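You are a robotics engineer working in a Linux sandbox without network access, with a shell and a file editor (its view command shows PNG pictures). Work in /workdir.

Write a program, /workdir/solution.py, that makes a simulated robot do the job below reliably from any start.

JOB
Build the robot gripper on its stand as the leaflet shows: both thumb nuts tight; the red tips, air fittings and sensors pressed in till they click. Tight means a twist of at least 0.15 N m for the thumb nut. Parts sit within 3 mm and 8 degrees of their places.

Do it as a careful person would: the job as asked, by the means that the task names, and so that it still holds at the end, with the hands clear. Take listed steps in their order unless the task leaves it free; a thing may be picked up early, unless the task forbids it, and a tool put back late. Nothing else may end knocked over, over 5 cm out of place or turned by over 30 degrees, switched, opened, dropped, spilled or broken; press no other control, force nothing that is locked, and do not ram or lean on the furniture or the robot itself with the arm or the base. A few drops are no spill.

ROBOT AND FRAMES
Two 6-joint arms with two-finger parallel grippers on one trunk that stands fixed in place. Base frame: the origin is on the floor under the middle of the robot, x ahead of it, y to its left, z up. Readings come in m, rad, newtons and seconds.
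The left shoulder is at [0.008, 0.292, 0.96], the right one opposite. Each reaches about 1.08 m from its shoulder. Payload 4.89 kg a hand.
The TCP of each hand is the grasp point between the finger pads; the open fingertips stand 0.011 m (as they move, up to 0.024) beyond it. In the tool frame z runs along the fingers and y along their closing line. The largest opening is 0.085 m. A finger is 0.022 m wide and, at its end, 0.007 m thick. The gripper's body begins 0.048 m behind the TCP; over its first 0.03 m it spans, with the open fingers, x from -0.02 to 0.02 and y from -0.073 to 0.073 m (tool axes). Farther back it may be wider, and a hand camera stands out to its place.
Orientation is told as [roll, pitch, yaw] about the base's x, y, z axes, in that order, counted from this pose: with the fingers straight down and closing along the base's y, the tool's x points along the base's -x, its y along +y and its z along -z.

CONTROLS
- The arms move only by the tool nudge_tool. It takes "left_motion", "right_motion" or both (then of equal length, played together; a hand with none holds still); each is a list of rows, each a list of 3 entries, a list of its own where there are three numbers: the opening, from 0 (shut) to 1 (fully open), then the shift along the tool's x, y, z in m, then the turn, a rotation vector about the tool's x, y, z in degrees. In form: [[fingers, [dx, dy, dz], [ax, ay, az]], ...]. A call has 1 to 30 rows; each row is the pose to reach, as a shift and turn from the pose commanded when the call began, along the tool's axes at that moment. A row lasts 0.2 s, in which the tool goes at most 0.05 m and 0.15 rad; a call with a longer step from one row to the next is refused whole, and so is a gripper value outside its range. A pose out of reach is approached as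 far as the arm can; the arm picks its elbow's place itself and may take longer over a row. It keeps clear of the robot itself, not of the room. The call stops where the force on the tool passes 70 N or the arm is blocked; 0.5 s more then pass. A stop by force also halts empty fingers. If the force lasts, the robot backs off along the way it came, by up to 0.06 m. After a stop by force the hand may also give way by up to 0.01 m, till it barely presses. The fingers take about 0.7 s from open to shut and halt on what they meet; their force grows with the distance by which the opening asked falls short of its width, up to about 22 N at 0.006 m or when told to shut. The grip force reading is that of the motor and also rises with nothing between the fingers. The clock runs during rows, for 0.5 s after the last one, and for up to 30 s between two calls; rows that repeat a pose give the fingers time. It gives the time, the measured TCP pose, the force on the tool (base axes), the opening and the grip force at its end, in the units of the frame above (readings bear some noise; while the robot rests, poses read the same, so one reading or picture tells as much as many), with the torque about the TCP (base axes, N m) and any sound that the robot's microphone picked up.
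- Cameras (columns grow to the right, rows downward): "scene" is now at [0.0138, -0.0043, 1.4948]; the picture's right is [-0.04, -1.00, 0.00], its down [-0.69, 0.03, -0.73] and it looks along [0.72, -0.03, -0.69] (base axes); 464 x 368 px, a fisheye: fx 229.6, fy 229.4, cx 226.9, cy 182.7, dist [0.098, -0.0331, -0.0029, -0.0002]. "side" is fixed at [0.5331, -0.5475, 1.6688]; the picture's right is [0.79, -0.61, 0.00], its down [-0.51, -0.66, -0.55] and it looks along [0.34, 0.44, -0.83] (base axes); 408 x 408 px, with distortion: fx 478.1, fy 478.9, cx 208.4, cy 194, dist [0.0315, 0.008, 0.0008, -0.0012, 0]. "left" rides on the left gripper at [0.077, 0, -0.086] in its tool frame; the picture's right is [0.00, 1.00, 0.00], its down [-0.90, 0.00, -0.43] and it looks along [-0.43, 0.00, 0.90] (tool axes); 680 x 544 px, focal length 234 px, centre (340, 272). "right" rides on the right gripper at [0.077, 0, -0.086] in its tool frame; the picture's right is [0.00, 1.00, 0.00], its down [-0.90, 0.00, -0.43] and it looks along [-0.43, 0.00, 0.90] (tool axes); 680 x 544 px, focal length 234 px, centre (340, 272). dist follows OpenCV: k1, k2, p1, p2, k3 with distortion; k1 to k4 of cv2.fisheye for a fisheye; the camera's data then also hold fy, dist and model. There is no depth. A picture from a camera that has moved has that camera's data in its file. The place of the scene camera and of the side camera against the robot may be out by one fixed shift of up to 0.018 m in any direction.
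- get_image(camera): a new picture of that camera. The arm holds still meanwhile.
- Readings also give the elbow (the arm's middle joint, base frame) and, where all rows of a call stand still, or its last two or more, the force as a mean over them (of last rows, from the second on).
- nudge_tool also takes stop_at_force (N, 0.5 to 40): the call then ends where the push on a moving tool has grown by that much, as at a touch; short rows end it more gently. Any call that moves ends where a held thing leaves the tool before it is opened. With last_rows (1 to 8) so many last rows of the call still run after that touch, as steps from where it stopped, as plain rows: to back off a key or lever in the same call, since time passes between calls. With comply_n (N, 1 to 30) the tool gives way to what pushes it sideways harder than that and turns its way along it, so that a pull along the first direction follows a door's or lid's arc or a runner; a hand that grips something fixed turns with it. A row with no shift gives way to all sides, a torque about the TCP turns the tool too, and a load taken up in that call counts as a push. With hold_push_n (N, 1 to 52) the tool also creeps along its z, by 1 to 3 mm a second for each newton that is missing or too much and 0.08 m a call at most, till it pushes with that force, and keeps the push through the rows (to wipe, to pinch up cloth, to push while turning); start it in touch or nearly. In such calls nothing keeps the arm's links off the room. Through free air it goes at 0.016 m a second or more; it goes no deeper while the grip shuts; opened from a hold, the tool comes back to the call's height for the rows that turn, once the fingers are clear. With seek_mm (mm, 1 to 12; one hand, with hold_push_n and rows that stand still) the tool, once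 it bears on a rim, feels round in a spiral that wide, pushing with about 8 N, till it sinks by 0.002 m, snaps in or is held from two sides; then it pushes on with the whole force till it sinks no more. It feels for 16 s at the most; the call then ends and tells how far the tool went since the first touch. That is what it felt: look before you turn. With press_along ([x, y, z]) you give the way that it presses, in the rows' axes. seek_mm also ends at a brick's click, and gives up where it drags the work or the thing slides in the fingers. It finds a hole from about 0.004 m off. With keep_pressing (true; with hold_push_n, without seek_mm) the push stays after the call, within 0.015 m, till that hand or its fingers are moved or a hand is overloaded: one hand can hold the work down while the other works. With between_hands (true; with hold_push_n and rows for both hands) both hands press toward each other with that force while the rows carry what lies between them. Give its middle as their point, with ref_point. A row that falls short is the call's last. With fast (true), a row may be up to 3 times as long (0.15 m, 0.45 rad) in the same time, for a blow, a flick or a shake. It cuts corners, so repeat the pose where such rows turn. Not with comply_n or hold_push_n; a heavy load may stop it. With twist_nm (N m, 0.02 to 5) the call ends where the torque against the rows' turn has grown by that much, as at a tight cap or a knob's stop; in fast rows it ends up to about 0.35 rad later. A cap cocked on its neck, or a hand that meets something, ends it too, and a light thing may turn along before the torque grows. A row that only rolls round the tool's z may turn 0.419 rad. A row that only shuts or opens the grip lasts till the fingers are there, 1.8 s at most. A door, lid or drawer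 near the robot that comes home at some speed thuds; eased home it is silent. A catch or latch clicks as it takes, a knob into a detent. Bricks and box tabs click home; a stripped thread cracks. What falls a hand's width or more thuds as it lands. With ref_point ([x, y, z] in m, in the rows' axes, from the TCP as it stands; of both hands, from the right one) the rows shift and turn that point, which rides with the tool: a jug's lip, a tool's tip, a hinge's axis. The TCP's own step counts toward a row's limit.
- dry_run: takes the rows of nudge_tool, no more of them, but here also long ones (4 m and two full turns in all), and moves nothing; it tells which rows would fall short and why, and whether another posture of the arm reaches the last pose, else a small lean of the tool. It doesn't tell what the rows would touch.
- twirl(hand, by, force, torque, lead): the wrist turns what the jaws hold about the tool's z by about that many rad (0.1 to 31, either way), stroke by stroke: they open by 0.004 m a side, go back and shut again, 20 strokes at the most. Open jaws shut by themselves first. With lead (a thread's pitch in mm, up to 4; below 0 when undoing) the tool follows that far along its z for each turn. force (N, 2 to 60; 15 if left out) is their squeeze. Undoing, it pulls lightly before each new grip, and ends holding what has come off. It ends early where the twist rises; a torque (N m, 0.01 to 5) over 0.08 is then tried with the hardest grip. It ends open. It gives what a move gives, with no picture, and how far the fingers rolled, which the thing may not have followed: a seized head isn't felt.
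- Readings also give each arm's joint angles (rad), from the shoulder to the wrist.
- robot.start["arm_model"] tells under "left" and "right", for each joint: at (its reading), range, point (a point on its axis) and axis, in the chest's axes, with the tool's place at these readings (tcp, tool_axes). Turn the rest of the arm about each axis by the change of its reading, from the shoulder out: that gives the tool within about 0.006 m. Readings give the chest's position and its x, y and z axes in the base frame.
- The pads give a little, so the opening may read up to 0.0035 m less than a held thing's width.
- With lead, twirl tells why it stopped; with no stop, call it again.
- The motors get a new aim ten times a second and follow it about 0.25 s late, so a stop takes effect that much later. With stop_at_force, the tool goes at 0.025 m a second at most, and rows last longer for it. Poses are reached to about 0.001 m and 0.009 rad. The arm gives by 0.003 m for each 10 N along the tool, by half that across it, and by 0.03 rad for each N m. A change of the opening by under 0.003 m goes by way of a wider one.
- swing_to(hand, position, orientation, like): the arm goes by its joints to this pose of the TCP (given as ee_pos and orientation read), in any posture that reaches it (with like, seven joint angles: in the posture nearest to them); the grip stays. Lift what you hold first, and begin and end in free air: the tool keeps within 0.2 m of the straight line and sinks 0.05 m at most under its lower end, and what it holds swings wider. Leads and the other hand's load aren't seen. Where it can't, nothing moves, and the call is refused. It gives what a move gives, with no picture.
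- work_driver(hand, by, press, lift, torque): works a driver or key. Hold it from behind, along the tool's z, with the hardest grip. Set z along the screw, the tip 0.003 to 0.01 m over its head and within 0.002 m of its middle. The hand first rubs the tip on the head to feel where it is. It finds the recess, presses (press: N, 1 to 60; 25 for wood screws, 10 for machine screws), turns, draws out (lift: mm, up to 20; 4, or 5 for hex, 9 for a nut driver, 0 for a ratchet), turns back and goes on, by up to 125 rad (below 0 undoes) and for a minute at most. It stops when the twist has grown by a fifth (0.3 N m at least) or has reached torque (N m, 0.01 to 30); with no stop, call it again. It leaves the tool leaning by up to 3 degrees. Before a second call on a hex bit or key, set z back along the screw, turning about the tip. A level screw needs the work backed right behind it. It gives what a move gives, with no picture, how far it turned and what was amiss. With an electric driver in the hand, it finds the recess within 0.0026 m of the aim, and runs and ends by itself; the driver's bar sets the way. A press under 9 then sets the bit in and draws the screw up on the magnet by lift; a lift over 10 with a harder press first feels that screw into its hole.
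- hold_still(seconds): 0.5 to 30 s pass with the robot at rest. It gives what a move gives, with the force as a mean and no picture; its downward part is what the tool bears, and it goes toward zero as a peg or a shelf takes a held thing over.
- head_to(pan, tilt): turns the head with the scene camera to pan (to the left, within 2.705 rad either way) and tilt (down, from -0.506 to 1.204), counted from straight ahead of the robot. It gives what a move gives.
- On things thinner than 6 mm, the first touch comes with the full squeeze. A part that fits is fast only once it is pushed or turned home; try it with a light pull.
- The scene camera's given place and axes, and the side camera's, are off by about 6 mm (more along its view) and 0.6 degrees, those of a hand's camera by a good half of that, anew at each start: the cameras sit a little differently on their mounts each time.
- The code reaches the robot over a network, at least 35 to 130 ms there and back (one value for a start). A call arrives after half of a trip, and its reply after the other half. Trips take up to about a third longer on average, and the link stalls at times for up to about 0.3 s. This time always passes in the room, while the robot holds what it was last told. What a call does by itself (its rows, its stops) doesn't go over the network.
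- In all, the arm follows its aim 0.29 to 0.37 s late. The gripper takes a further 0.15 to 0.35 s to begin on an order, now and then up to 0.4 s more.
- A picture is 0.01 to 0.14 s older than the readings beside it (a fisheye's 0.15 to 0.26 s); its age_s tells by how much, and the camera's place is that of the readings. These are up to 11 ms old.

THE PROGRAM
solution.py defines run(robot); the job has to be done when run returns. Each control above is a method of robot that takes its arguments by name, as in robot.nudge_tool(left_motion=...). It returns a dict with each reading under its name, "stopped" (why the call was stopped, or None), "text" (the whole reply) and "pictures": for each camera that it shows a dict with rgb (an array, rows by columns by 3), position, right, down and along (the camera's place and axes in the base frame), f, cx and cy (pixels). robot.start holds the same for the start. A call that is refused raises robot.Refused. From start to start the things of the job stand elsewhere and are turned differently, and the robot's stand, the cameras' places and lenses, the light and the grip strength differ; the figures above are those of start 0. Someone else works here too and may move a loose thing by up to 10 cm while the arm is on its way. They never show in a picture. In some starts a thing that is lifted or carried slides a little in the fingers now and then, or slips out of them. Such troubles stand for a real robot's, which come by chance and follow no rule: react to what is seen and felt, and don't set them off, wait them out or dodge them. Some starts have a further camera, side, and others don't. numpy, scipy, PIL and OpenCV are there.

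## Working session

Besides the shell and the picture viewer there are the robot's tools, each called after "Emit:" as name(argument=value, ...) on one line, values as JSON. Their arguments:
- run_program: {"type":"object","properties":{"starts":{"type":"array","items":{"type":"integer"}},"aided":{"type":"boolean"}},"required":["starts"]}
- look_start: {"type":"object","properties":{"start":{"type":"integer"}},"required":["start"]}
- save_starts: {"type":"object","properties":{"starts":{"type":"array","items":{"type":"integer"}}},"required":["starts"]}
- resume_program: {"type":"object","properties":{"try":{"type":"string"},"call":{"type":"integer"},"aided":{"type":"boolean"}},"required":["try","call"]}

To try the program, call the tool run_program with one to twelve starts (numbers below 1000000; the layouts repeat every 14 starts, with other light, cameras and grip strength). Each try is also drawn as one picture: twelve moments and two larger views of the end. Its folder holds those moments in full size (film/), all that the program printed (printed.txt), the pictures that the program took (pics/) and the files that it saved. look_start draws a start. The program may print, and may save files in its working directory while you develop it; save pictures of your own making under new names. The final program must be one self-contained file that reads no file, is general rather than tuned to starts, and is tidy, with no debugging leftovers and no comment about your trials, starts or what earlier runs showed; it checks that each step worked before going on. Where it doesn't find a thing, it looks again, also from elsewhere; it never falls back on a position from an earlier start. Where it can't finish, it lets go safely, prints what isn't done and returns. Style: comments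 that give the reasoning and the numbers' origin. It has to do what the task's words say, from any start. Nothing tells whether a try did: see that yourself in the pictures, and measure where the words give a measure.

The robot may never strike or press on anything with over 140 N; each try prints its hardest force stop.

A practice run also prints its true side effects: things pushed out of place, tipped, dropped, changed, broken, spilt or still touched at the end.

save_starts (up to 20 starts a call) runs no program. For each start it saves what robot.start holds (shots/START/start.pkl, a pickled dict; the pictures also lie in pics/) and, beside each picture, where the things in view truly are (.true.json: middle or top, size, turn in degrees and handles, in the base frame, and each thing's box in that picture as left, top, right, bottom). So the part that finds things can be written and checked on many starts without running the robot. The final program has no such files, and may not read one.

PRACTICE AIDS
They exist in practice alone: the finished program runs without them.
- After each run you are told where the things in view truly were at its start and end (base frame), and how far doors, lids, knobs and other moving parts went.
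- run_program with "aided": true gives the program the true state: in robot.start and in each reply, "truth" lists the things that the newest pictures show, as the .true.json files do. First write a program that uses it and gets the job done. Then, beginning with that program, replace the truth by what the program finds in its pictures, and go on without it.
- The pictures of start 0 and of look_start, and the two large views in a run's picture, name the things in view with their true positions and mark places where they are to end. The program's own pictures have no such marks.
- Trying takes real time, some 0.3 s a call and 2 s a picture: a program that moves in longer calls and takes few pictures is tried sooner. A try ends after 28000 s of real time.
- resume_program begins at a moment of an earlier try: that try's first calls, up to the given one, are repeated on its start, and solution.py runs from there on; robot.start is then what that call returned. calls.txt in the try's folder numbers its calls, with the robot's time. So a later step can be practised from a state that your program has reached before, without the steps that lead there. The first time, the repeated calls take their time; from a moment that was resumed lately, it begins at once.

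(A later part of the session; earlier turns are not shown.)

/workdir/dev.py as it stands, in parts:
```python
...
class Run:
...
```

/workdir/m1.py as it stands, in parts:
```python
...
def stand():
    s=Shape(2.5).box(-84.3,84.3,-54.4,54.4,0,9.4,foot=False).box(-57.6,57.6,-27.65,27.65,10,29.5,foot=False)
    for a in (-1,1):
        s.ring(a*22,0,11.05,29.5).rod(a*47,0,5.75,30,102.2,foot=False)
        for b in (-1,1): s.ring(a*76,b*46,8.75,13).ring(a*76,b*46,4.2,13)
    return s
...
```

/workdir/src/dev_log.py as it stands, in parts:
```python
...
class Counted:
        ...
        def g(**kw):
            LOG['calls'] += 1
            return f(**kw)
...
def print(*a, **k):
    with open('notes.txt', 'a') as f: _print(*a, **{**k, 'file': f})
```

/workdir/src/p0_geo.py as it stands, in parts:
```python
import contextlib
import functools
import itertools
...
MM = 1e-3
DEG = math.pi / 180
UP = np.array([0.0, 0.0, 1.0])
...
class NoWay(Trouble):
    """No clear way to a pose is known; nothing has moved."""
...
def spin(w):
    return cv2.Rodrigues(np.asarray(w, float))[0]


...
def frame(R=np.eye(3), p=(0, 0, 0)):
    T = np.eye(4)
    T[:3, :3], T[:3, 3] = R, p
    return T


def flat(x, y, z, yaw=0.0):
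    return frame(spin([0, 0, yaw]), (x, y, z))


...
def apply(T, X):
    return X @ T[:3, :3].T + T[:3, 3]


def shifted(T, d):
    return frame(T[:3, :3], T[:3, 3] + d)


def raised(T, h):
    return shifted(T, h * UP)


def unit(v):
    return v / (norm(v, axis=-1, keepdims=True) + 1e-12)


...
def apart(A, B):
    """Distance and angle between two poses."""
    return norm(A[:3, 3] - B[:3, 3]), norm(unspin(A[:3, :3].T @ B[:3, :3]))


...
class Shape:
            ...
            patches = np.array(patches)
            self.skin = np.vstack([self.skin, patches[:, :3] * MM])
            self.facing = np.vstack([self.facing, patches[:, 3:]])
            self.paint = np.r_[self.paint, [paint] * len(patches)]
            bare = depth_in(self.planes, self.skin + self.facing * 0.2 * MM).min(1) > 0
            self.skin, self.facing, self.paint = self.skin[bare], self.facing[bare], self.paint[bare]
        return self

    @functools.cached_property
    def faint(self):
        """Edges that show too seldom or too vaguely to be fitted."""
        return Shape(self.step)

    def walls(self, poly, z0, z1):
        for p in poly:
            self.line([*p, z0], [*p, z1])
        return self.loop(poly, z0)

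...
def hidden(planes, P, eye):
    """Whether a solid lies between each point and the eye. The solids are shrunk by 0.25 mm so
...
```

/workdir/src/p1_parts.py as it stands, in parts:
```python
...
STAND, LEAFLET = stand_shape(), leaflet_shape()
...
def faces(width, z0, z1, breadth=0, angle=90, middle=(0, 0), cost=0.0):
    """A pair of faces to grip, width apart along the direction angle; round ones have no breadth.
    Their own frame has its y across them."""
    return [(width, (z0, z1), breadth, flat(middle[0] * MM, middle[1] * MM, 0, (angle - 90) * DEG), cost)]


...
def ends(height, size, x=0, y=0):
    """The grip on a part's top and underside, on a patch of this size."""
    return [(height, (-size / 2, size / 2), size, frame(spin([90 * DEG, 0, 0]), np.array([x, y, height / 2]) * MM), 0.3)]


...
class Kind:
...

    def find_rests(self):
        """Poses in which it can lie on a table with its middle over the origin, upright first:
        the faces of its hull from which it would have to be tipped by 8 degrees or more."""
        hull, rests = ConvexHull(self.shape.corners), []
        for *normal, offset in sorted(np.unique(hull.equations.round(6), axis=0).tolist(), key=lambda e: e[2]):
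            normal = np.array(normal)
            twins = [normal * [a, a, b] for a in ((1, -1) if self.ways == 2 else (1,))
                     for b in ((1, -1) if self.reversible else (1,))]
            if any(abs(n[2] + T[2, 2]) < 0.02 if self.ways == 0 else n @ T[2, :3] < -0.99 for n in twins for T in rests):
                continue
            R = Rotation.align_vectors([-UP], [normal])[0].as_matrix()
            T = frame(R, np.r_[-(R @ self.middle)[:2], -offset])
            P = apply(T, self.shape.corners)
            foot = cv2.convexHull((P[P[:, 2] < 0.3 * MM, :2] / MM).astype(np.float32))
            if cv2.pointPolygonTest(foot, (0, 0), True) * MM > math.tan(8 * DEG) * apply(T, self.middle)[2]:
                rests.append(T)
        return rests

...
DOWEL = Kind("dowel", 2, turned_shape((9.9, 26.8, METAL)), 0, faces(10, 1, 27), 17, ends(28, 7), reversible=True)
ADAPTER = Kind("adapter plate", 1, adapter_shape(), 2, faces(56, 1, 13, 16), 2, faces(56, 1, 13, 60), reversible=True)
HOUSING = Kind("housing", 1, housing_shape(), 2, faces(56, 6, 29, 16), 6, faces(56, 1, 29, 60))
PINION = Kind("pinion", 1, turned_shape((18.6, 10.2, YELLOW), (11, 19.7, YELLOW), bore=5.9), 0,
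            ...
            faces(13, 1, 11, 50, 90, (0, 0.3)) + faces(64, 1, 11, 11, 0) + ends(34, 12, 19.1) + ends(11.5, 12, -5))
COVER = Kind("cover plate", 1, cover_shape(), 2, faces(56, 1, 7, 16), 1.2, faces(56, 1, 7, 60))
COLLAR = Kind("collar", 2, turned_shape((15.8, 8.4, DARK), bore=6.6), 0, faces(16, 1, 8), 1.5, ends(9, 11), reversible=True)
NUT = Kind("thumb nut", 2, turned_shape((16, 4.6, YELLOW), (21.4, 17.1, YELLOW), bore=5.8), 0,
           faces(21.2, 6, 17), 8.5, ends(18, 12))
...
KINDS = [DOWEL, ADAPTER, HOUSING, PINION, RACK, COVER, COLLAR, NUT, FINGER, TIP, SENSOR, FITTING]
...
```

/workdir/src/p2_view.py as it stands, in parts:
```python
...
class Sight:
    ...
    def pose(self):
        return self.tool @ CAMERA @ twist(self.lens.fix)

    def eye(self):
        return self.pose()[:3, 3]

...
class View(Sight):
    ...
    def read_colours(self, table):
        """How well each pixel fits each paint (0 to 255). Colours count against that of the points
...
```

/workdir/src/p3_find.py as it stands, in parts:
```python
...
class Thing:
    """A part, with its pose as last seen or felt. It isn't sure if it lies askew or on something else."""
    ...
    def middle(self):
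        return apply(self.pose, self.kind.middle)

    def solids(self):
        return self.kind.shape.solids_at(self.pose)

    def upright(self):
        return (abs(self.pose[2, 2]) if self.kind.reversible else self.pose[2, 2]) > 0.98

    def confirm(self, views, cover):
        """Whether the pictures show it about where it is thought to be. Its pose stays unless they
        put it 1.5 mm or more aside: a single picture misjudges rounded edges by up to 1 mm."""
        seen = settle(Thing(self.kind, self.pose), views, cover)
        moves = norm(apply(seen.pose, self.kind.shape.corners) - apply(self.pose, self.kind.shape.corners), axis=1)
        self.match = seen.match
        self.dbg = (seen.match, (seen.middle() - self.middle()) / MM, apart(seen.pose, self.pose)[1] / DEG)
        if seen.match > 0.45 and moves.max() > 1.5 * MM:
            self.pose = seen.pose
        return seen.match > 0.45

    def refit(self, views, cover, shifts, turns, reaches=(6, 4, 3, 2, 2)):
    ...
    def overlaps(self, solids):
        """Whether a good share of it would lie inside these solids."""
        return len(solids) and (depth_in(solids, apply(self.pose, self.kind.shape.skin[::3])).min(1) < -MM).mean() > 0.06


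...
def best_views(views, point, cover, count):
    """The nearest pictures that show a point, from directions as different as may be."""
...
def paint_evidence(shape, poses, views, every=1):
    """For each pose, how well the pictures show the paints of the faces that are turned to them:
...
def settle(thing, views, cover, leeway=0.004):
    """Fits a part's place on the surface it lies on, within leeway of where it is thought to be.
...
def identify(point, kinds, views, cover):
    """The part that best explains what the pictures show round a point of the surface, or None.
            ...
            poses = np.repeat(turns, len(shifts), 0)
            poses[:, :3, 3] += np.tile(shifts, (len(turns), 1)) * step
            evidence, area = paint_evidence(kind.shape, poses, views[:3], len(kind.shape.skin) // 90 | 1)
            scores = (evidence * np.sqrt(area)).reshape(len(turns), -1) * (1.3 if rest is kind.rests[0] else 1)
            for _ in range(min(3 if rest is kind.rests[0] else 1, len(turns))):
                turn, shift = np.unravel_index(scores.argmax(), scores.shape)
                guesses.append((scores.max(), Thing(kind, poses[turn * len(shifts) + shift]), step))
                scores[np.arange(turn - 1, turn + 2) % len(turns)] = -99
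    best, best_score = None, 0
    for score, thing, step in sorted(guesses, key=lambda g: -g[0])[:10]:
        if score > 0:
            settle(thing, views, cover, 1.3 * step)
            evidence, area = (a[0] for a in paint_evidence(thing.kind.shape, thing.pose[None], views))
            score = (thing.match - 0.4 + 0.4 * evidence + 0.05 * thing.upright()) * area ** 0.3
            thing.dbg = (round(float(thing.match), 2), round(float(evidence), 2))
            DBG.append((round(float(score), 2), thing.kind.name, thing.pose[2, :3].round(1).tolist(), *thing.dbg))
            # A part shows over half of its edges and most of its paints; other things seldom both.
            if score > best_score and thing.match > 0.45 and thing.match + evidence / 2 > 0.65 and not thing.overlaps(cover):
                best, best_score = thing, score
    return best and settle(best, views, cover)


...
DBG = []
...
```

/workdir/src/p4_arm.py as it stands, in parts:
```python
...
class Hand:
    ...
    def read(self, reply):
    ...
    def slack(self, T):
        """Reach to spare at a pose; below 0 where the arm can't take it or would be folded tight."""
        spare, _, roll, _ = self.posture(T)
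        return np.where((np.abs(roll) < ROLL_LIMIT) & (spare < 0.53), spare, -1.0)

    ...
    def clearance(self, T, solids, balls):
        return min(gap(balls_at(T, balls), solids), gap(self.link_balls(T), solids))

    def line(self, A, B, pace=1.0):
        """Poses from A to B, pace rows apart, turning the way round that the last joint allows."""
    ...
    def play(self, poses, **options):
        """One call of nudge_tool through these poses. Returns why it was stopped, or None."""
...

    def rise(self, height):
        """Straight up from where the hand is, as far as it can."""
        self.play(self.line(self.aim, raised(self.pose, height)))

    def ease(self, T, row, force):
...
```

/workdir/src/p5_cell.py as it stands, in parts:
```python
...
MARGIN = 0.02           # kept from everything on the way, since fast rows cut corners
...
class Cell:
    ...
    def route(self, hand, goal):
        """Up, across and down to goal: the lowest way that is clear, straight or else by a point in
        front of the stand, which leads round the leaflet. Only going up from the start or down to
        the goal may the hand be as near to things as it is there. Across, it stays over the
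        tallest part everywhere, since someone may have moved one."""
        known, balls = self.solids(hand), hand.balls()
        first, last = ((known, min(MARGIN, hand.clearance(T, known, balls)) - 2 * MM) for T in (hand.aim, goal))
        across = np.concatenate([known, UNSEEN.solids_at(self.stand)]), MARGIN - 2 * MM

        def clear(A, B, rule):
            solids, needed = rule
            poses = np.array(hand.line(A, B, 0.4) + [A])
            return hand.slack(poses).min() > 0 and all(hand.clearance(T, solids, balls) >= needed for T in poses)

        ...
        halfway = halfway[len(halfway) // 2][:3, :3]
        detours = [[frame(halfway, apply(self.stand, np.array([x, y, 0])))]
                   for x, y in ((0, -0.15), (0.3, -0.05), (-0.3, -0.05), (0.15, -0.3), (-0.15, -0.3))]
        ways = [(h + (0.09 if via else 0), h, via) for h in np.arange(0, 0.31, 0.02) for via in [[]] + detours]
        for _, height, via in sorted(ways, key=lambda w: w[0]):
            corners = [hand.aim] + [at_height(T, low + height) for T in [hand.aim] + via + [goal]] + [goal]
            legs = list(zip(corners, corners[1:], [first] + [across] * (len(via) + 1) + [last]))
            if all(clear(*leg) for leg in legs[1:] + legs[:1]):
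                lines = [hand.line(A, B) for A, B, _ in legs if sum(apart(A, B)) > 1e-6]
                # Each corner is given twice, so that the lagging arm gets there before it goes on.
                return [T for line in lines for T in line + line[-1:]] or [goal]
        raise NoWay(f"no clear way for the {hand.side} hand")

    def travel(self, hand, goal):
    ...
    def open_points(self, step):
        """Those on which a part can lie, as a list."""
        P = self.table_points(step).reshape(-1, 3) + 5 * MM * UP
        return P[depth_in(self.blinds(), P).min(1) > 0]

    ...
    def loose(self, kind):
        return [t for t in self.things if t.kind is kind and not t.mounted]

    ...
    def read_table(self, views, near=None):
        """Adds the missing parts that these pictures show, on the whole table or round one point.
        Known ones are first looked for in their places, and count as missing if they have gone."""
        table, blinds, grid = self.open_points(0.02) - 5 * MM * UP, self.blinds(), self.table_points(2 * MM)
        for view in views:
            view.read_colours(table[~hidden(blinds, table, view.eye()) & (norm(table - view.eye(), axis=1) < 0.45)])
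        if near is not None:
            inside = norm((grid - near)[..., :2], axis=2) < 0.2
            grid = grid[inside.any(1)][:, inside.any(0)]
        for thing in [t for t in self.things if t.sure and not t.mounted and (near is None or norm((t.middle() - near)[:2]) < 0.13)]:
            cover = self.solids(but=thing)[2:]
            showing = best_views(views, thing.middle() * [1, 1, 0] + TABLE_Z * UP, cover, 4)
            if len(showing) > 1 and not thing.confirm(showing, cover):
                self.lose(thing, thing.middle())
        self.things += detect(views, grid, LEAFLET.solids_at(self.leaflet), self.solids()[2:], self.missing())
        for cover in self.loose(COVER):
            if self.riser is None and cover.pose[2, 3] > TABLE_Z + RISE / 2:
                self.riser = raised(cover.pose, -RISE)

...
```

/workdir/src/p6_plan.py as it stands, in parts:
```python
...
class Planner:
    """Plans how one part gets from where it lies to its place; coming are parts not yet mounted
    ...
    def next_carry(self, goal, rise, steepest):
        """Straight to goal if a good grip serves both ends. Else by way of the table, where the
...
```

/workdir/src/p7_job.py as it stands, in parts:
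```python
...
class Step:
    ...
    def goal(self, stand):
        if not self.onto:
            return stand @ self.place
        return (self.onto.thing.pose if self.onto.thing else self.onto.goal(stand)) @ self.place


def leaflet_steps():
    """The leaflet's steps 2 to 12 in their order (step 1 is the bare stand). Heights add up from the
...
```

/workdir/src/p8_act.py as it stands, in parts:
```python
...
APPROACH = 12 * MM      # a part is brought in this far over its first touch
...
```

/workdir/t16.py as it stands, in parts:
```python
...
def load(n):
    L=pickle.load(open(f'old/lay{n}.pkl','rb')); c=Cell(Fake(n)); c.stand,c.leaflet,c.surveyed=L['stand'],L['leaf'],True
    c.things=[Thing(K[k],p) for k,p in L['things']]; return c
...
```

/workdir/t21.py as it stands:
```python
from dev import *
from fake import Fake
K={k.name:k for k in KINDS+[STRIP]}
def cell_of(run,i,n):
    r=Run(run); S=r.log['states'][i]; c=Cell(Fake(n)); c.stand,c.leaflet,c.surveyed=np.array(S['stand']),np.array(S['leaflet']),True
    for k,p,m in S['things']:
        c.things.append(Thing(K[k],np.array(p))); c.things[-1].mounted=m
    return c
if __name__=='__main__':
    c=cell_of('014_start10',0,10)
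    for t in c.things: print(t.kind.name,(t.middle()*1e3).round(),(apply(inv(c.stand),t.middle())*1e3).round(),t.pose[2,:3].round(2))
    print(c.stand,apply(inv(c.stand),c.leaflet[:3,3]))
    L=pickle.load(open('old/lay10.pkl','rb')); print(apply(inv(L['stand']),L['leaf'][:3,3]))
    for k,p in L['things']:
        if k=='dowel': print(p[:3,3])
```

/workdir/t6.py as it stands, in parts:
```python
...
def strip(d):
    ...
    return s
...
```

View /workdir/v/a.png

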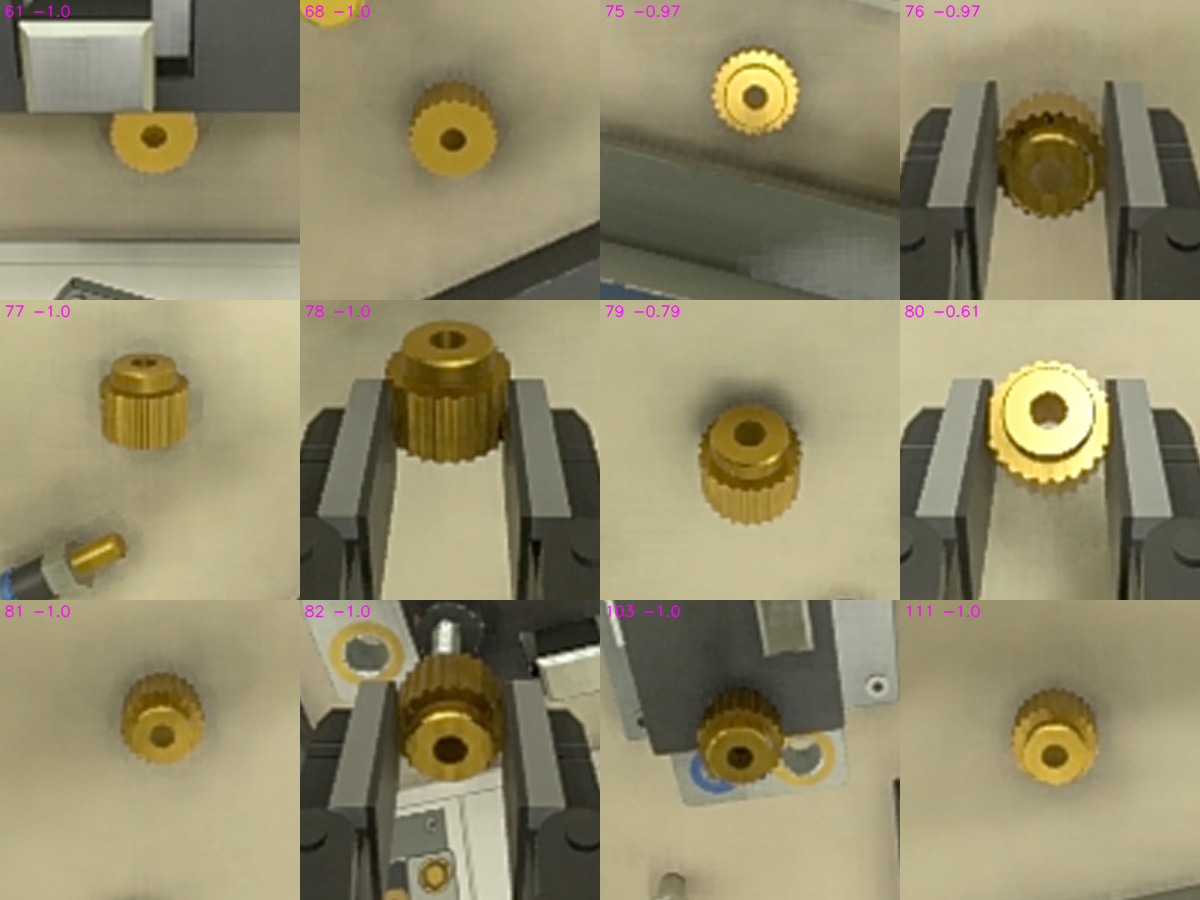

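```bash
cd /workdir && ls runs | tr '\n' ' '; cat > t36.py <<'EOF'
import glob,re,os,collections
tot=collections.Counter(); slip=collections.Counter(); slide=collections.Counter()
for d in sorted(glob.glob('runs/01[1-9]_*')+glob.glob('runs/0[2-9]*')):
    f=d+'/notes.txt' if os.path.exists(d+'/notes.txt') else d+'/printed.txt'
    if not os.path.exists(f) or d.startswith('runs/017'): continue
    cur=None; out=[]; n=0
    for l in open(f):
        m=re.match(r'\[\d+\] == ([a-z ]+?) (left|right)',l)
        if m: cur=m.group(1); n+=1; tot[cur]+=1
        if 'slipped out' in l and 'TROUBLE' in l or l.startswith('Trouble') and 'slipped' in l:
            slip[cur]+=1; out.append(f'{n}:OUT {cur} '+l.split('[')[-1].strip(']\n'))
        m=re.match(r'\[\d+\] hold \d+ ([\d.]+) \[(.*?)\]',l)
        if m:
            z=float(m.group(2).split()[2])
            if z<-2.2: slide[cur]+=1; out.append(f'{n}:slide {cur} {z}')
    print(d[5:],n,out)
for k in tot: print(k,tot[k],slide[k],slip[k])
EOF
python3 t36.py
```

```text
002_start1 003_start0 004_start0 005_start0 006_start0 007_start4 008_start0 008_start1 008_start10 008_start2 008_start3 008_start7 008_start8 008_start9 009_start0 009_start10 009_start7 009_start8 010_start1 010_start11 010_start12 010_start13 010_start2 010_start3 010_start4 010_start5 010_start6 010_start9 011_start7 012_start7 013_start7 014_start1 014_start10 014_start3 014_start7 015_start0 016_start1 016_start10 016_start5 016_start7 017_start0 017_start1 017_start6 017_start7 018_start1 018_start12 018_start4 018_start8 011_start7 1 []
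012_start7 12 []
013_start7 2 []
014_start1 10 []
014_start10 0 []
014_start3 17 []
014_start7 21 []
015_start0 0 []
016_start1 13 ['13:slide thumb nut -8.7']
016_start10 1 []
016_start5 25 ['12:slide collar -2.95']
016_start7 25 ['8:OUT rack 793.  230.4 916.2', '22:OUT sensor 529.  177.5 857.9']
018_start1 24 ['11:OUT collar  734.9 -194.1  820.9', '13:OUT thumb nut 918.1  99.4 851.7', '14:OUT thumb nut 853.6  29.7 906.5', '18:slide thumb nut -3.65', '22:OUT thumb nut 738.1  71.5 820.4']
018_start12 23 []
018_start4 13 ['3:OUT adapter plate 841.  178.8 817.8', '12:OUT thumb nut 790.3 -97.6 907.7']
018_start8 24 ['2:slide dowel -2.79']
dowel 26 1 0
adapter plate 13 0 1
housing 12 0 0
pinion 15 0 0
rack 33 0 1
cover plate 10 0 0
collar 21 1 1
thumb nut 29 2 4
finger 13 0 0
red tip 13 0 0
air fitting 14 0 0
sensor 12 0 1
```

```bash
cd /workdir && cat > t37.py <<'EOF'
from t21 import *
import dev
c=cell_of('018_start1',10,1); r=Run('018_start1')
V=[r[i] for i in range(69,75)]
for t in c.loose(NUT): c.things.remove(t)
table, blinds = c.open_points(0.02) - 5 * MM * UP, c.blinds()
def col(V):
  for view in V: view.read_colours(table[~hidden(blinds, table, view.eye()) & (norm(table - view.eye(), axis=1) < 0.45)])
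col(V)
cover=c.solids()[2:]
p=np.array([.829,-.101,c.stand[2,3]])
near=best_views(V,p,cover,4); print([v.n for v in near])
t=identify(p,[NUT],near,cover); print(sorted(dev.DBG,reverse=True)); print(t.match,t.pose[:3,2])
for a in (0,180):
    m=t.middle(); u=Thing(NUT,flat(*m,a*DEG)@inv(flat(*m))@t.pose); settle(u,near,cover); print(a,u.match,u.pose[:3,2],[round(settle(Thing(NUT,u.pose),[v],cover).match,2) for v in near+[r[77]]], paint_evidence(NUT.shape,u.pose[None],near))
for n,xy in ((81,(.7176,-.1113)),(111,(.7373,.071)),(68,(.8516,-.0571))):
    print(n,[round(settle(Thing(NUT,flat(*xy,c.stand[2,3])@T),[r[n]],cover).match,2) for T in (NUT.rests[0],NUT.rests[2])])
EOF
python3 t37.py; cat > t38.py <<'EOF'
from t21 import *
c=cell_of('018_start1',10,1)
for k in KINDS:
    for ri,rest in enumerate(k.rests[1:]):
        st=[s for s in leaflet_steps() if s.kind is k][0]; steps=leaflet_steps()
        c.things=[]; t=Thing(k,flat(.76,-.08,c.stand[2,3],0.5)@rest); c.things.append(t); out=[]; t0=time.time()
        for _ in range(5):
            cr=Planner(c,t).next_carry(st.goal(c.stand),st.rise+APPROACH,st.steepest)
            if not cr: out.append('NONE'); break
            out.append((round(float(cr.cost),1),np.round(cr.end[2,:3],1).tolist()))
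            if cr.final: break
            t.pose=cr.end
        print(k.name,np.round(rest[2,:3],2),out,round(time.time()-t0,1),flush=True)
EOF
python3 t38.py
```

```text
[71, 69, 72, 74]
[(1.75, 'thumb nut', [1.0, 0.3, 0.0], 0.7, 0.48), (1.46, 'thumb nut', [0.0, 0.0, 1.0], 0.54, 0.56), (0.87, 'thumb nut', [-0.0, 0.0, -1.0], 0.45, 0.51)]
0.6962759810231653 [-0.608  0.794  0.   ]
0 0.6936812808927797 [-0.608  0.794  0.   ] [np.float64(0.66), np.float64(0.76), np.float64(0.89), np.float64(0.59), np.float64(0.7)] (array([0.487]), array([69.89]))
180 0.7717837591015463 [ 0.616 -0.788  0.   ] [np.float64(0.74), np.float64(0.84), np.float64(0.85), np.float64(0.73), np.float64(0.82)] (array([0.591]), array([68.968]))
81 [np.float64(0.67), np.float64(0.71)]
111 [np.float64(0.67), np.float64(0.78)]
68 [np.float64(0.83), np.float64(0.51)]
dowel [0.97 0.26 0.  ] [(2.0, [-0.0, 0.0, 1.0]), (0.5, [0.0, 0.0, 1.0])] 0.9
adapter plate [0. 1. 0.] ['NONE'] 0.8
housing [0. 1. 0.] ['NONE'] 1.0
pinion [0.97 0.26 0.  ] [(1.6, [-0.0, 0.0, 1.0]), (0.1, [0.0, 0.0, 1.0])] 0.4
pinion [-0.  0. -1.] [(1.7, [1.0, -0.0, 0.0]), (1.6, [-0.0, 0.0, 1.0]), (0.1, [0.0, 0.0, 1.0])] 0.9
rack [0. 1. 0.] [(1.9, [-0.0, -0.0, 1.0]), (0.0, [0.0, 0.0, 1.0])] 4.9
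rack [-0. -1.  0.] [(1.9, [0.0, 0.0, 1.0]), (0.0, [0.0, 0.0, 1.0])] 2.3
rack [-0.98  0.   -0.2 ] ['NONE'] 5.0
rack [ 0.45  0.   -0.89] ['NONE'] 9.3
cover plate [-0.  0. -1.] ['NONE'] 0.6
collar [0.97 0.26 0.  ] ['NONE'] 0.3
thumb nut [0.97 0.26 0.  ] [(1.4, [-0.0, 0.0, 1.0]), (0.1, [0.0, 0.0, 1.0])] 0.3
thumb nut [-0.  0. -1.] ['NONE'] 0.6
finger [0. 1. 0.] [(1.7, [0.0, 0.0, 1.0]), (0.0, [0.0, 0.0, 1.0])] 5.7
finger [ 0.99  0.   -0.17] [(1.8, [-0.0, 0.0, 1.0]), (0.0, [0.0, 0.0, 1.0])] 3.1
finger [-0.99  0.   -0.17] ['NONE'] 6.0
finger [-0.   -0.92 -0.39] [(2.3, [0.0, 0.0, 1.0]), (0.0, [0.0, 0.0, 1.0])] 3.4
red tip [1. 0. 0.] [(1.4, [-0.0, 0.0, 1.0]), (0.0, [0.0, 0.0, 1.0])] 1.9
red tip [0. 1. 0.] [(1.6, [-0.0, -0.0, 1.0]), (0.0, [0.0, 0.0, 1.0])] 1.3
red tip [-0.  0. -1.] [(1.5, [1.0, 0.0, 0.0]), (1.4, [-0.0, 0.0, 1.0]), (0.0, [0.0, 0.0, 1.0])] 4.7
sensor [ 0.96  0.26 -0.06] [(1.7, [0.0, 0.0, 1.0]), (0.1, [-0.0, 0.0, 1.0])] 0.7
sensor [-0.  0. -1.] [(1.7, [1.0, -0.0, -0.1]), (1.7, [0.0, 0.0, 1.0]), (0.1, [-0.0, 0.0, 1.0])] 1.3
air fitting [0.97 0.26 0.01] [(1.6, [-0.0, 0.0, 1.0]), (-0.0, [-0.0, 0.0, 1.0])] 0.4
air fitting [-0.  0. -1.] [(2.2, [1.0, 0.0, 0.0]), (1.6, [-0.0, 0.0, 1.0]), (-0.0, [-0.0, 0.0, 1.0])] 0.9
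```

```bash
cd /workdir && head -12 runs/018_start12/printed.txt | cut -c1-150; grep -h hover runs/018_start*/printed.txt runs/016*/notes.txt | awk '{print $4}' | sort -n | head -12 | tr '\n' ' '; sed -n 166,176p runs/018_start8/printed.txt | cut -c1-150; grep -E "base|after" runs/018_start12/printed.txt | cut -c1-150; cat fake.py t16.py t32.py
```

```text
[52] missing [] cpu 122.55
[52] #### step 0 t 105.2 cpu 140.77
[52] == dowel right True 0.91 (0.0, -0.05, 0.0) 17.52
[55] hover 24 0.43 [-0.07 -0.07  0.  ] 0.0
[55] TROUBLE the dowel is no longer where it was [856.  -38.  838.4]
[69] found [('dowel', array([859., -38., 753.]), array([0., 0., 1.]), np.float64(0.55))]
[69] == dowel right True 0.92 (0.0, -0.05, 0.0) 17.52
[71] hover 31 0.62 [-0.22  0.7   0.  ] 0.0
[76] shut 10.0 [ 0.5  0.6 -0.6] [ 0.5  0.6 -0.5 -0.   0.2 -0.1] [ 1.4 -0.2  0.2] 30.4
[79] hold 32 0.55 [ 0.27  0.31 -1.6 ] -0.0 10.0
[80] near [-0.4  0.2 19.5 -0.   0.   0.3]
[81] enter True [ 0.2 -0.  13.  -0.2  0.1  0.3] [ 3.3  3.5 -3.7]
0.43 0.47 0.53 0.57 0.6 0.6 0.61 0.61 0.62 0.62 0.63 0.63 [401] #### step 14 t 1067.5 cpu 101.72
[401] == red tip left True 0.25 (0.0, 0.0, 0.0) 3.0
[404] hover 70 0.93 [-0.41 -0.03  0.  ] 0.05
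[408] shut 13.2 [ 0.  -0.  -0.3] [ 0.  -0.  -0.1 -0.  -0.2  0.1] [ 0.3 -0.1  0.6] 0.2
[409] TROUBLE the fingers didn't get the red tip [806.8   6.2 766.9]
[423] found [('red tip', array([857.,  42., 750.]), array([0., 0., 1.]), np.float64(0.75))]
[423] == red tip left True 0.26 (0.0, 0.0, 0.0) 3.0
[426] hover 77 0.86 [-0.07 -0.1   0.  ] 0.76
[433] shut 23.3 [ 0.8  0.8 -0.3] [-0.3  0.4  0.1 -0.   0.  -0.1] [ 0.  -0.7  0.2] 38.4
[437] hold 78 0.82 [0.04 0.16 0.38] -0.0 23.3
[437] base 0.81 [0.57 0.16 0.23] [ 0.5   0.21 -0.27] [ 0.1 -0.3  0.5  0.2 -3.   0.4]
[87] after 33 0.58 [-0.24  0.52 -0.13] [-0.24 -0.11  0.  ]
[103] after 36 0.47 [0.13 0.2  0.09] [-0.09  0.05  0.  ]
[122] after 39 0.64 [ 0.17 -0.01  0.2 ] [0.09 0.71 0.05]
[139] after 42 0.75 [-0.24 -0.6  -0.3 ] [ 0.5  -0.44 -0.02]
[155] after 45 0.67 [-0.02  0.17  0.01] [ 0.01 -0.11  0.  ]
[171] after 48 0.52 [1.08 0.05 0.1 ] [0.04 0.04 0.04]
[188] after 51 0.64 [-0.78  0.18  0.01] [ 0.12 -0.   -0.2 ]
[205] after 54 0.73 [ 0.02 -0.21 -0.05] [-0.   -0.05 -0.25]
[222] after 57 0.47 [-0.53 -0.71 -0.23] [ 0.04 -0.1  -0.  ]
[239] after 60 0.53 [-0.06 -0.15 -0.08] [ 0.02 -0.1  -0.  ]
[275] after 63 0.7 [-0.19  0.01 -0.02] [-0.12 -0.08 -0.  ]
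[316] after 66 0.81 [-0.01 -0.06  0.17] [ 0.08 -0.12 -0.  ]
[332] base 0.56 [-0.92 -0.24 -0.06] [ 0.12 -0.   -0.04] [-0.2 -0.2  0.   0.  -0.2 -0. ]
[340] after 69 0.78 [0.07 0.35 0.92] [ 2.22 -0.51 -0.14]
[353] base 0.68 [ 0.09  0.18 -0.1 ] [-0.11  0.03  0.06] [-0.4 -0.7 -0.1 -0.   0.  -0.1]
[360] after 72 0.6 [-0.03  0.11  0.87] [2.74 0.12 1.14]
[370] base 0.75 [-0.32  0.31  0.26] [ 0.57  0.5  -0.05] [ 0.6  0.2  1.2 -0.  -2.8 -0.2]
[377] after 75 0.78 [ 0.17 -0.32  0.03] [-0.2   0.17  1.21]
[386] base 0.72 [ 0.08 -0.17 -0.19] [ 0.21 -0.54 -0.48] [0.1 0.1 0.7 0.4 3.  0.6]
[393] after 78 0.78 [-0.6   0.24 -0.06] [ 1.07 -0.09  0.08]
[411] after 81 0.71 [ 0.22 -0.28  0.17] [ 0.04  0.03 -0.  ]
[455] after 88 0.72 [-0.19 -0.18 -0.1 ] [ 0.09 -0.1  -0.  ]
[475] after 91 0.65 [0.1  0.09 0.09] [ 0.09 -0.11  0.  ]
[494] after 94 0.62 [-0.4  -0.14 -0.05] [ 0.23 -0.29  0.  ]
# kinematic stand-in for the robot: checks rows and runs the planners without pictures
import pickle, numpy as np, math
from scipy.spatial.transform import Rotation as Rot
class Fake:
    class Refused(Exception): pass
    def __init__(s,n):
        s.start=pickle.load(open(f'/workdir/shots/{n}/start.pkl','rb')); s.r={k:v for k,v in s.start.items()}; s.rows=0; s.calls=0; s.pics=0
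    def nudge_tool(s,**kw):
        s.calls+=1
        for side in ('left','right'):
            rows=kw.get(side+'_motion')
            if not rows: continue
            assert len(rows)<=30
            R=Rot.from_euler('xyz',s.r[side+'_orientation']).as_matrix()@np.diag([-1.,1,-1]); p=np.array(s.r[side+'_ee_pos'])
            a=np.zeros(3); b=Rot.identity()
            for o,d,w in rows:
                q=Rot.from_rotvec(np.radians(w)); assert np.linalg.norm(d-a)<=.05 and (b.inv()*q).magnitude()<=.15 and 0<=o<=1,(d,a,(b.inv()*q).magnitude()); a=np.array(d); b=q; s.rows+=1
            s.r[side+'_ee_pos']=list(p+R@a); s.r[side+'_orientation']=list(Rot.from_matrix(R@b.as_matrix()@np.diag([-1.,1,-1])).as_euler('xyz')); s.r[side+'_width']=o*.085+getattr(s,'pad',0)
        s.r['stopped']=None; s.r['text']=''; s.r['t']=s.rows*.2+s.calls*.6
        return dict(s.r)
    def get_image(s,camera): s.pics+=1; return s.start
from dev import *
from fake import Fake
K={k.name:k for k in KINDS+[STRIP]}
def load(n):
    L=pickle.load(open(f'old/lay{n}.pkl','rb')); c=Cell(Fake(n)); c.stand,c.leaflet,c.surveyed=L['stand'],L['leaf'],True
    c.things=[Thing(K[k],p) for k,p in L['things']]; return c
class W(Worker):
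    def attempt(s,k,step=None):
        th=k.thing; c=s.cell; h=k.hand; t=time.time()
        s.out+=f'{th.kind.name[:4]}:{k.hand.side[0]}{k.cost:.1f}/{k.grip.family[0]},{k.grip.family[1]/DEG:.0f},{k.grip.family[2]:.0f},z{k.grip.corners[:,2].min()*1e3:.0f}'+(' ' if k.final else '> ')
        try:
            th.pose=k.start; above,h.opening=s.hover(h,k.pick,k.pick_opening); c.travel(h,above); h.opening=k.grip.width; h.go(k.pick); h.load,h.hold=th,inv(k.grip.pose); h.opening-=.01; h.robot.pad=.01
            h.go(raised(h.aim,HOVER)); c.travel(h,raised(k.place,step.rise+APPROACH if k.final else .015)); h.go(k.place); h.load=None; h.robot.pad=0; h.opening=k.place_opening; h.go(raised(h.pose,.04))
        except Trouble as e: s.out+=f'[{e}] '; h.load=None; h.robot.pad=0
        th.pose=k.end
        if k.final: th.pose=step.goal(c.stand); th.mounted=True; step.thing=th
if __name__=='__main__':
  for n in map(int,sys.argv[1:]):
    c=load(n); t0=time.time(); w=W(c,leaflet_steps()); w.out=''
    for h in c.hands: h.opening=FULL; h.go(c.home(h))
    w.clear_stand(); w.out+=f'({time.time()-t0:.0f}s) '
    for st in w.steps:
        try: w.mount(st)
        except Trouble as e: w.out+='FAIL '+str(e)+' '
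    print(n,round(time.time()-t0),w.out,flush=True)
from t30 import *
for run,n in (('017_start0',0),('017_start6',6)):
    got=[]
    for r,d,c,V,tr in cases(run,n):
        if (n,d['n']) in ((0,3),(6,1),(0,4),(6,2),(6,5)): continue
        c.things+=got; kind=K[d['kind']]; t0=time.time()
        for h in c.hands: h.opening=FULL; h.go(c.home(h))
        table, blinds = c.open_points(0.02) - 5 * MM * UP, c.blinds()
        for v in V: v.read_colours(table[~hidden(blinds, table, v.eye()) & (norm(table - v.eye(), axis=1) < 0.45)])
        m=len(c.things); c.rummage(kind,V); t1=time.time()
        if len(c.things)==m: print(n,d['n'],kind.name,'none'); continue
        t=c.things[-1]; ok=any(norm(t.middle()-p)<0.015 for p in tr)
        if ok: got.append(t)
        k=Planner(c,t,awkward=True).into_the_open()
        print(n,d['n'],kind.name,ok,(t.middle()*1e3).round(),round(t.match,2),round(t1-t0),round(time.time()-t1),k and (k.hand.side,round(k.cost,1),k.grip.family[0],k.way.round(1),k.end[2,:3].round(1),round(k.pick_opening*1e3)),flush=True)
```

```bash
cd /workdir && rm -rf old/src_ctx5 && cp -r src old/src_ctx5 && cat > /tmp/e1.py <<'EOF'
import re
def sub(f,a,b,n=1):
    f='/workdir/src/'+f; s=open(f).read()
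    assert s.count(a)>=1,(f,a)
    assert n==0 or s.count(a)==n,(f,a,s.count(a))
    open(f,'w').write(s.replace(a,b))
EOF
cat > /tmp/e2.py <<'EOF'
exec(open('/tmp/e1.py').read())
sub('p0_geo.py','import contextlib\n','import collections\nimport contextlib\n')
# kinds
sub('p1_parts.py','''            R = Rotation.align_vectors([-UP], [normal])[0].as_matrix()
            T = frame(R, np.r_[-(R @ self.middle)[:2], -offset])
''','''            T = self.lying(Rotation.align_vectors([-UP], [normal])[0].as_matrix())
''')
sub('p1_parts.py','''        for *normal, offset in sorted(np.unique(hull.equations.round(6), axis=0).tolist(), key=lambda e: e[2]):
            normal = np.array(normal)
''','''        for normal in sorted(np.unique(hull.equations[:, :3].round(6), axis=0), key=lambda n: n[2]):
''')
sub('p1_parts.py','''    def find_rests(self):
        """Poses in which it can lie on a table with its middle over the origin, upright first:
        the faces of its hull from which it would have to be tipped by 8 degrees or more."""
''','''    def lying(self, R):
        """The pose with these axes in which it touches a table, its middle over the origin."""
        return frame(R, np.r_[-(R @ self.middle)[:2], -(self.shape.corners @ R[2]).min()])

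    def uprightness(self, T):
        return abs(T[2, 2]) if self.reversible else T[2, 2]

    def find_rests(self):
        """Poses in which it can lie on a table, upright first: on those faces of its hull from
        which it would have to be tipped by 8 degrees or more."""
''')
sub('p1_parts.py','''    @functools.cached_property
    def outlines(self):''','''    def tilts(self, rest):
        """Poses on an edge from which it falls into this rest: 15 degrees short of balancing."""
        axis = unit(np.cross(UP, rest[:3, 2])) if abs(rest[2, 2]) < 0.98 else rest[:3, 1]
        for quarter in range(4):
            hinge = spin(90 * DEG * quarter * UP) @ axis
            poses = [self.lying(spin(tilt * DEG * hinge) @ rest[:3, :3]) for tilt in range(0, 90, 5)]
            balanced = np.argmax(np.r_[np.diff([apply(T, self.middle)[2] for T in poses]), 0] <= 0)
            if balanced > 4:
                yield poses[balanced - 3]

    @functools.cached_property
    def outlines(self):''')
sub('p1_parts.py','''faces(56, 1, 13, 16), 2, faces(56, 1, 13, 60), reversible=True)''','''faces(56, 1, 13, 16), 2,
               faces(56, 1, 13, 60) + ends(14, 20, 0, 16) + ends(14, 20, 0, -16), reversible=True)''')
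sub('p1_parts.py','''6, faces(56, 1, 29, 60))''','''6, faces(56, 1, 29, 60) + ends(30, 14, 0, 20))''')
sub('p1_parts.py','''1.2, faces(56, 1, 7, 60))''','''1.2, faces(56, 1, 7, 60) + ends(8, 20, 0, 16))''')
sub('p1_parts.py',''' + ends(14, 20, 0, 16) + ends(14, 20, 0, -16), reversible''',''' + ends(14, 20, 0, 16), reversible''')
# things
sub('p3_find.py','''        return (abs(self.pose[2, 2]) if self.kind.reversible else self.pose[2, 2]) > 0.98
''','''        return self.kind.uprightness(self.pose) > 0.98
''')
sub('p3_find.py','''        """Whether the pictures show it about where it is thought to be. Its pose stays unless they
        put it 1.5 mm or more aside: a single picture misjudges rounded edges by up to 1 mm."""''','''        """How well the pictures show it about where it is thought to be. Its pose stays unless they
        put it 1.5 mm or more aside: a single picture misjudges rounded edges by up to 1 mm."""''')
sub('p3_find.py','''            self.pose = seen.pose
        return seen.match > 0.45
''','''            self.pose = seen.pose
        return seen.match
''')
sub('p5_cell.py','''not thing.confirm(showing, cover):''','''thing.confirm(showing, cover) < 0.45:''')
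sub('p3_find.py','''    best, best_score = None, 0
    for score, thing, step in sorted(guesses, key=lambda g: -g[0])[:10]:
        if score > 0:
            settle(thing, views, cover, 1.3 * step)
            evidence, area = (a[0] for a in paint_evidence(thing.kind.shape, thing.pose[None], views))
            score = (thing.match - 0.4 + 0.4 * evidence + 0.05 * thing.upright()) * area ** 0.3
            thing.dbg = (round(float(thing.match), 2), round(float(evidence), 2))
            DBG.append((round(float(score), 2), thing.kind.name, thing.pose[2, :3].round(1).tolist(), *thing.dbg))
            # A part shows over half of its edges and most of its paints; other things seldom both.
            if score > best_score and thing.match > 0.45 and thing.match + evidence / 2 > 0.65 and not thing.overlaps(cover):
                best, best_score = thing, score
    return best and settle(best, views, cover)
''','''
    def rated(thing, step):
        settle(thing, views, cover, 1.3 * step)
        evidence, area = (a[0] for a in paint_evidence(thing.kind.shape, thing.pose[None], views))
        score = (thing.match - 0.4 + 0.4 * evidence + 0.05 * (abs(thing.pose[2, 2]) > 0.98)) * area ** 0.3
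        thing.dbg = (round(float(thing.match), 2), round(float(evidence), 2))
        DBG.append((round(float(score), 2), thing.kind.name, thing.pose[2, :3].round(1).tolist(), *thing.dbg))
        # A part shows over half of its edges and most of its paints; other things seldom both.
        return score * (thing.match > 0.45 and thing.match + evidence / 2 > 0.65 and not thing.overlaps(cover)), thing

    found = [rated(thing, step) for score, thing, step in sorted(guesses, key=lambda g: -g[0])[:10] if score > 0]
    for score, thing in sorted(found, key=lambda f: -f[0])[:2]:
        if score > 0 and abs(thing.pose[2, 2]) < 0.98:      # the colours hardly tell which way a fallen part points
            pivot = flat(*thing.middle())
            found.append(rated(Thing(thing.kind, pivot @ flat(0, 0, 0, math.pi) @ inv(pivot) @ thing.pose), 0.004))
    score, best = max(found, key=lambda f: f[0], default=(0, None))
    return settle(best, views, cover) if score > 0 else None
''')
# arm
sub('p4_arm.py','''    def rise(self, height):
        """Straight up from where the hand is, as far as it can."""
        self.play(self.line(self.aim, raised(self.pose, height)))
''','''    def rise(self, height, way=UP):
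        """Straight away from where the hand is, as far as it can."""
        self.play(self.line(self.aim, shifted(self.pose, height * way)))
''')
# route
sub('p5_cell.py','''        the goal may the hand be as near to things as it is there. Across, it stays over the
        tallest part everywhere, since someone may have moved one."""''','''        the goal may the hand be as near to things as it is there. Across, an empty hand stays over
        the tallest part everywhere, since someone may have moved one."""''')
sub('p5_cell.py','''                lines = [hand.line(A, B) for A, B, _ in legs if sum(apart(A, B)) > 1e-6]
                # Each corner is given twice, so that the lagging arm gets there before it goes on.
                return [T for line in lines for T in line + line[-1:]] or [goal]
        raise NoWay(f"no clear way for the {hand.side} hand")
''','''                lines = [hand.line(A, B, 0.5 if hand.load else 1) for A, B, _ in legs if sum(apart(A, B)) > 1e-6]
                # Each corner is given twice, so that the lagging arm gets there before it goes on.
                poses = [T for line in lines for T in line + line[-1:]] or [goal]
                return self.sag(hand, poses, low) if hand.load else poses
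        raise NoWay(f"no clear way for the {hand.side} hand")

    def sag(self, hand, poses, low):
        """The way of a load, let down toward the height low as far as it stays clear. Should the load
        slip, it then falls only a little, and onto the flat table: the climb ends before the
        stand, whose edges would throw it far."""
        solids, balls, needed = self.solids(hand), hand.balls(), []
        stand = STAND.corners.max(0)[:2] + hand.load.kind.size / 2 + 0.01
        for T in poses:
            if (np.abs(apply(inv(self.stand), T[:3, 3])[:2]) > stand).any():
                for lower in (raised(T, z - T[2, 3]) for z in np.arange(low, T[2, 3], 0.01)[::-1]):
                    if hand.slack(lower) <= 0 or hand.clearance(lower, solids, balls) < MARGIN:
                        break
                    T = lower
            needed.append(T[2, 3])
        way, rows = [hand.aim] * 2, np.arange(len(poses))
        for row, T in zip(rows, poses):
            # It is up one row early, and climbs 4 cm a row.
            T = raised(T, min(0, (needed - 0.04 * np.maximum(0, np.abs(rows - row) - 1)).max() - T[2, 3]))
            if sum(apart(T, way[-2])) > 1e-6:
                way.append(T)
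        return way[2:] or poses[-1:]
''')
EOF
python3 /tmp/e2.py
```

```text
(no output)
```

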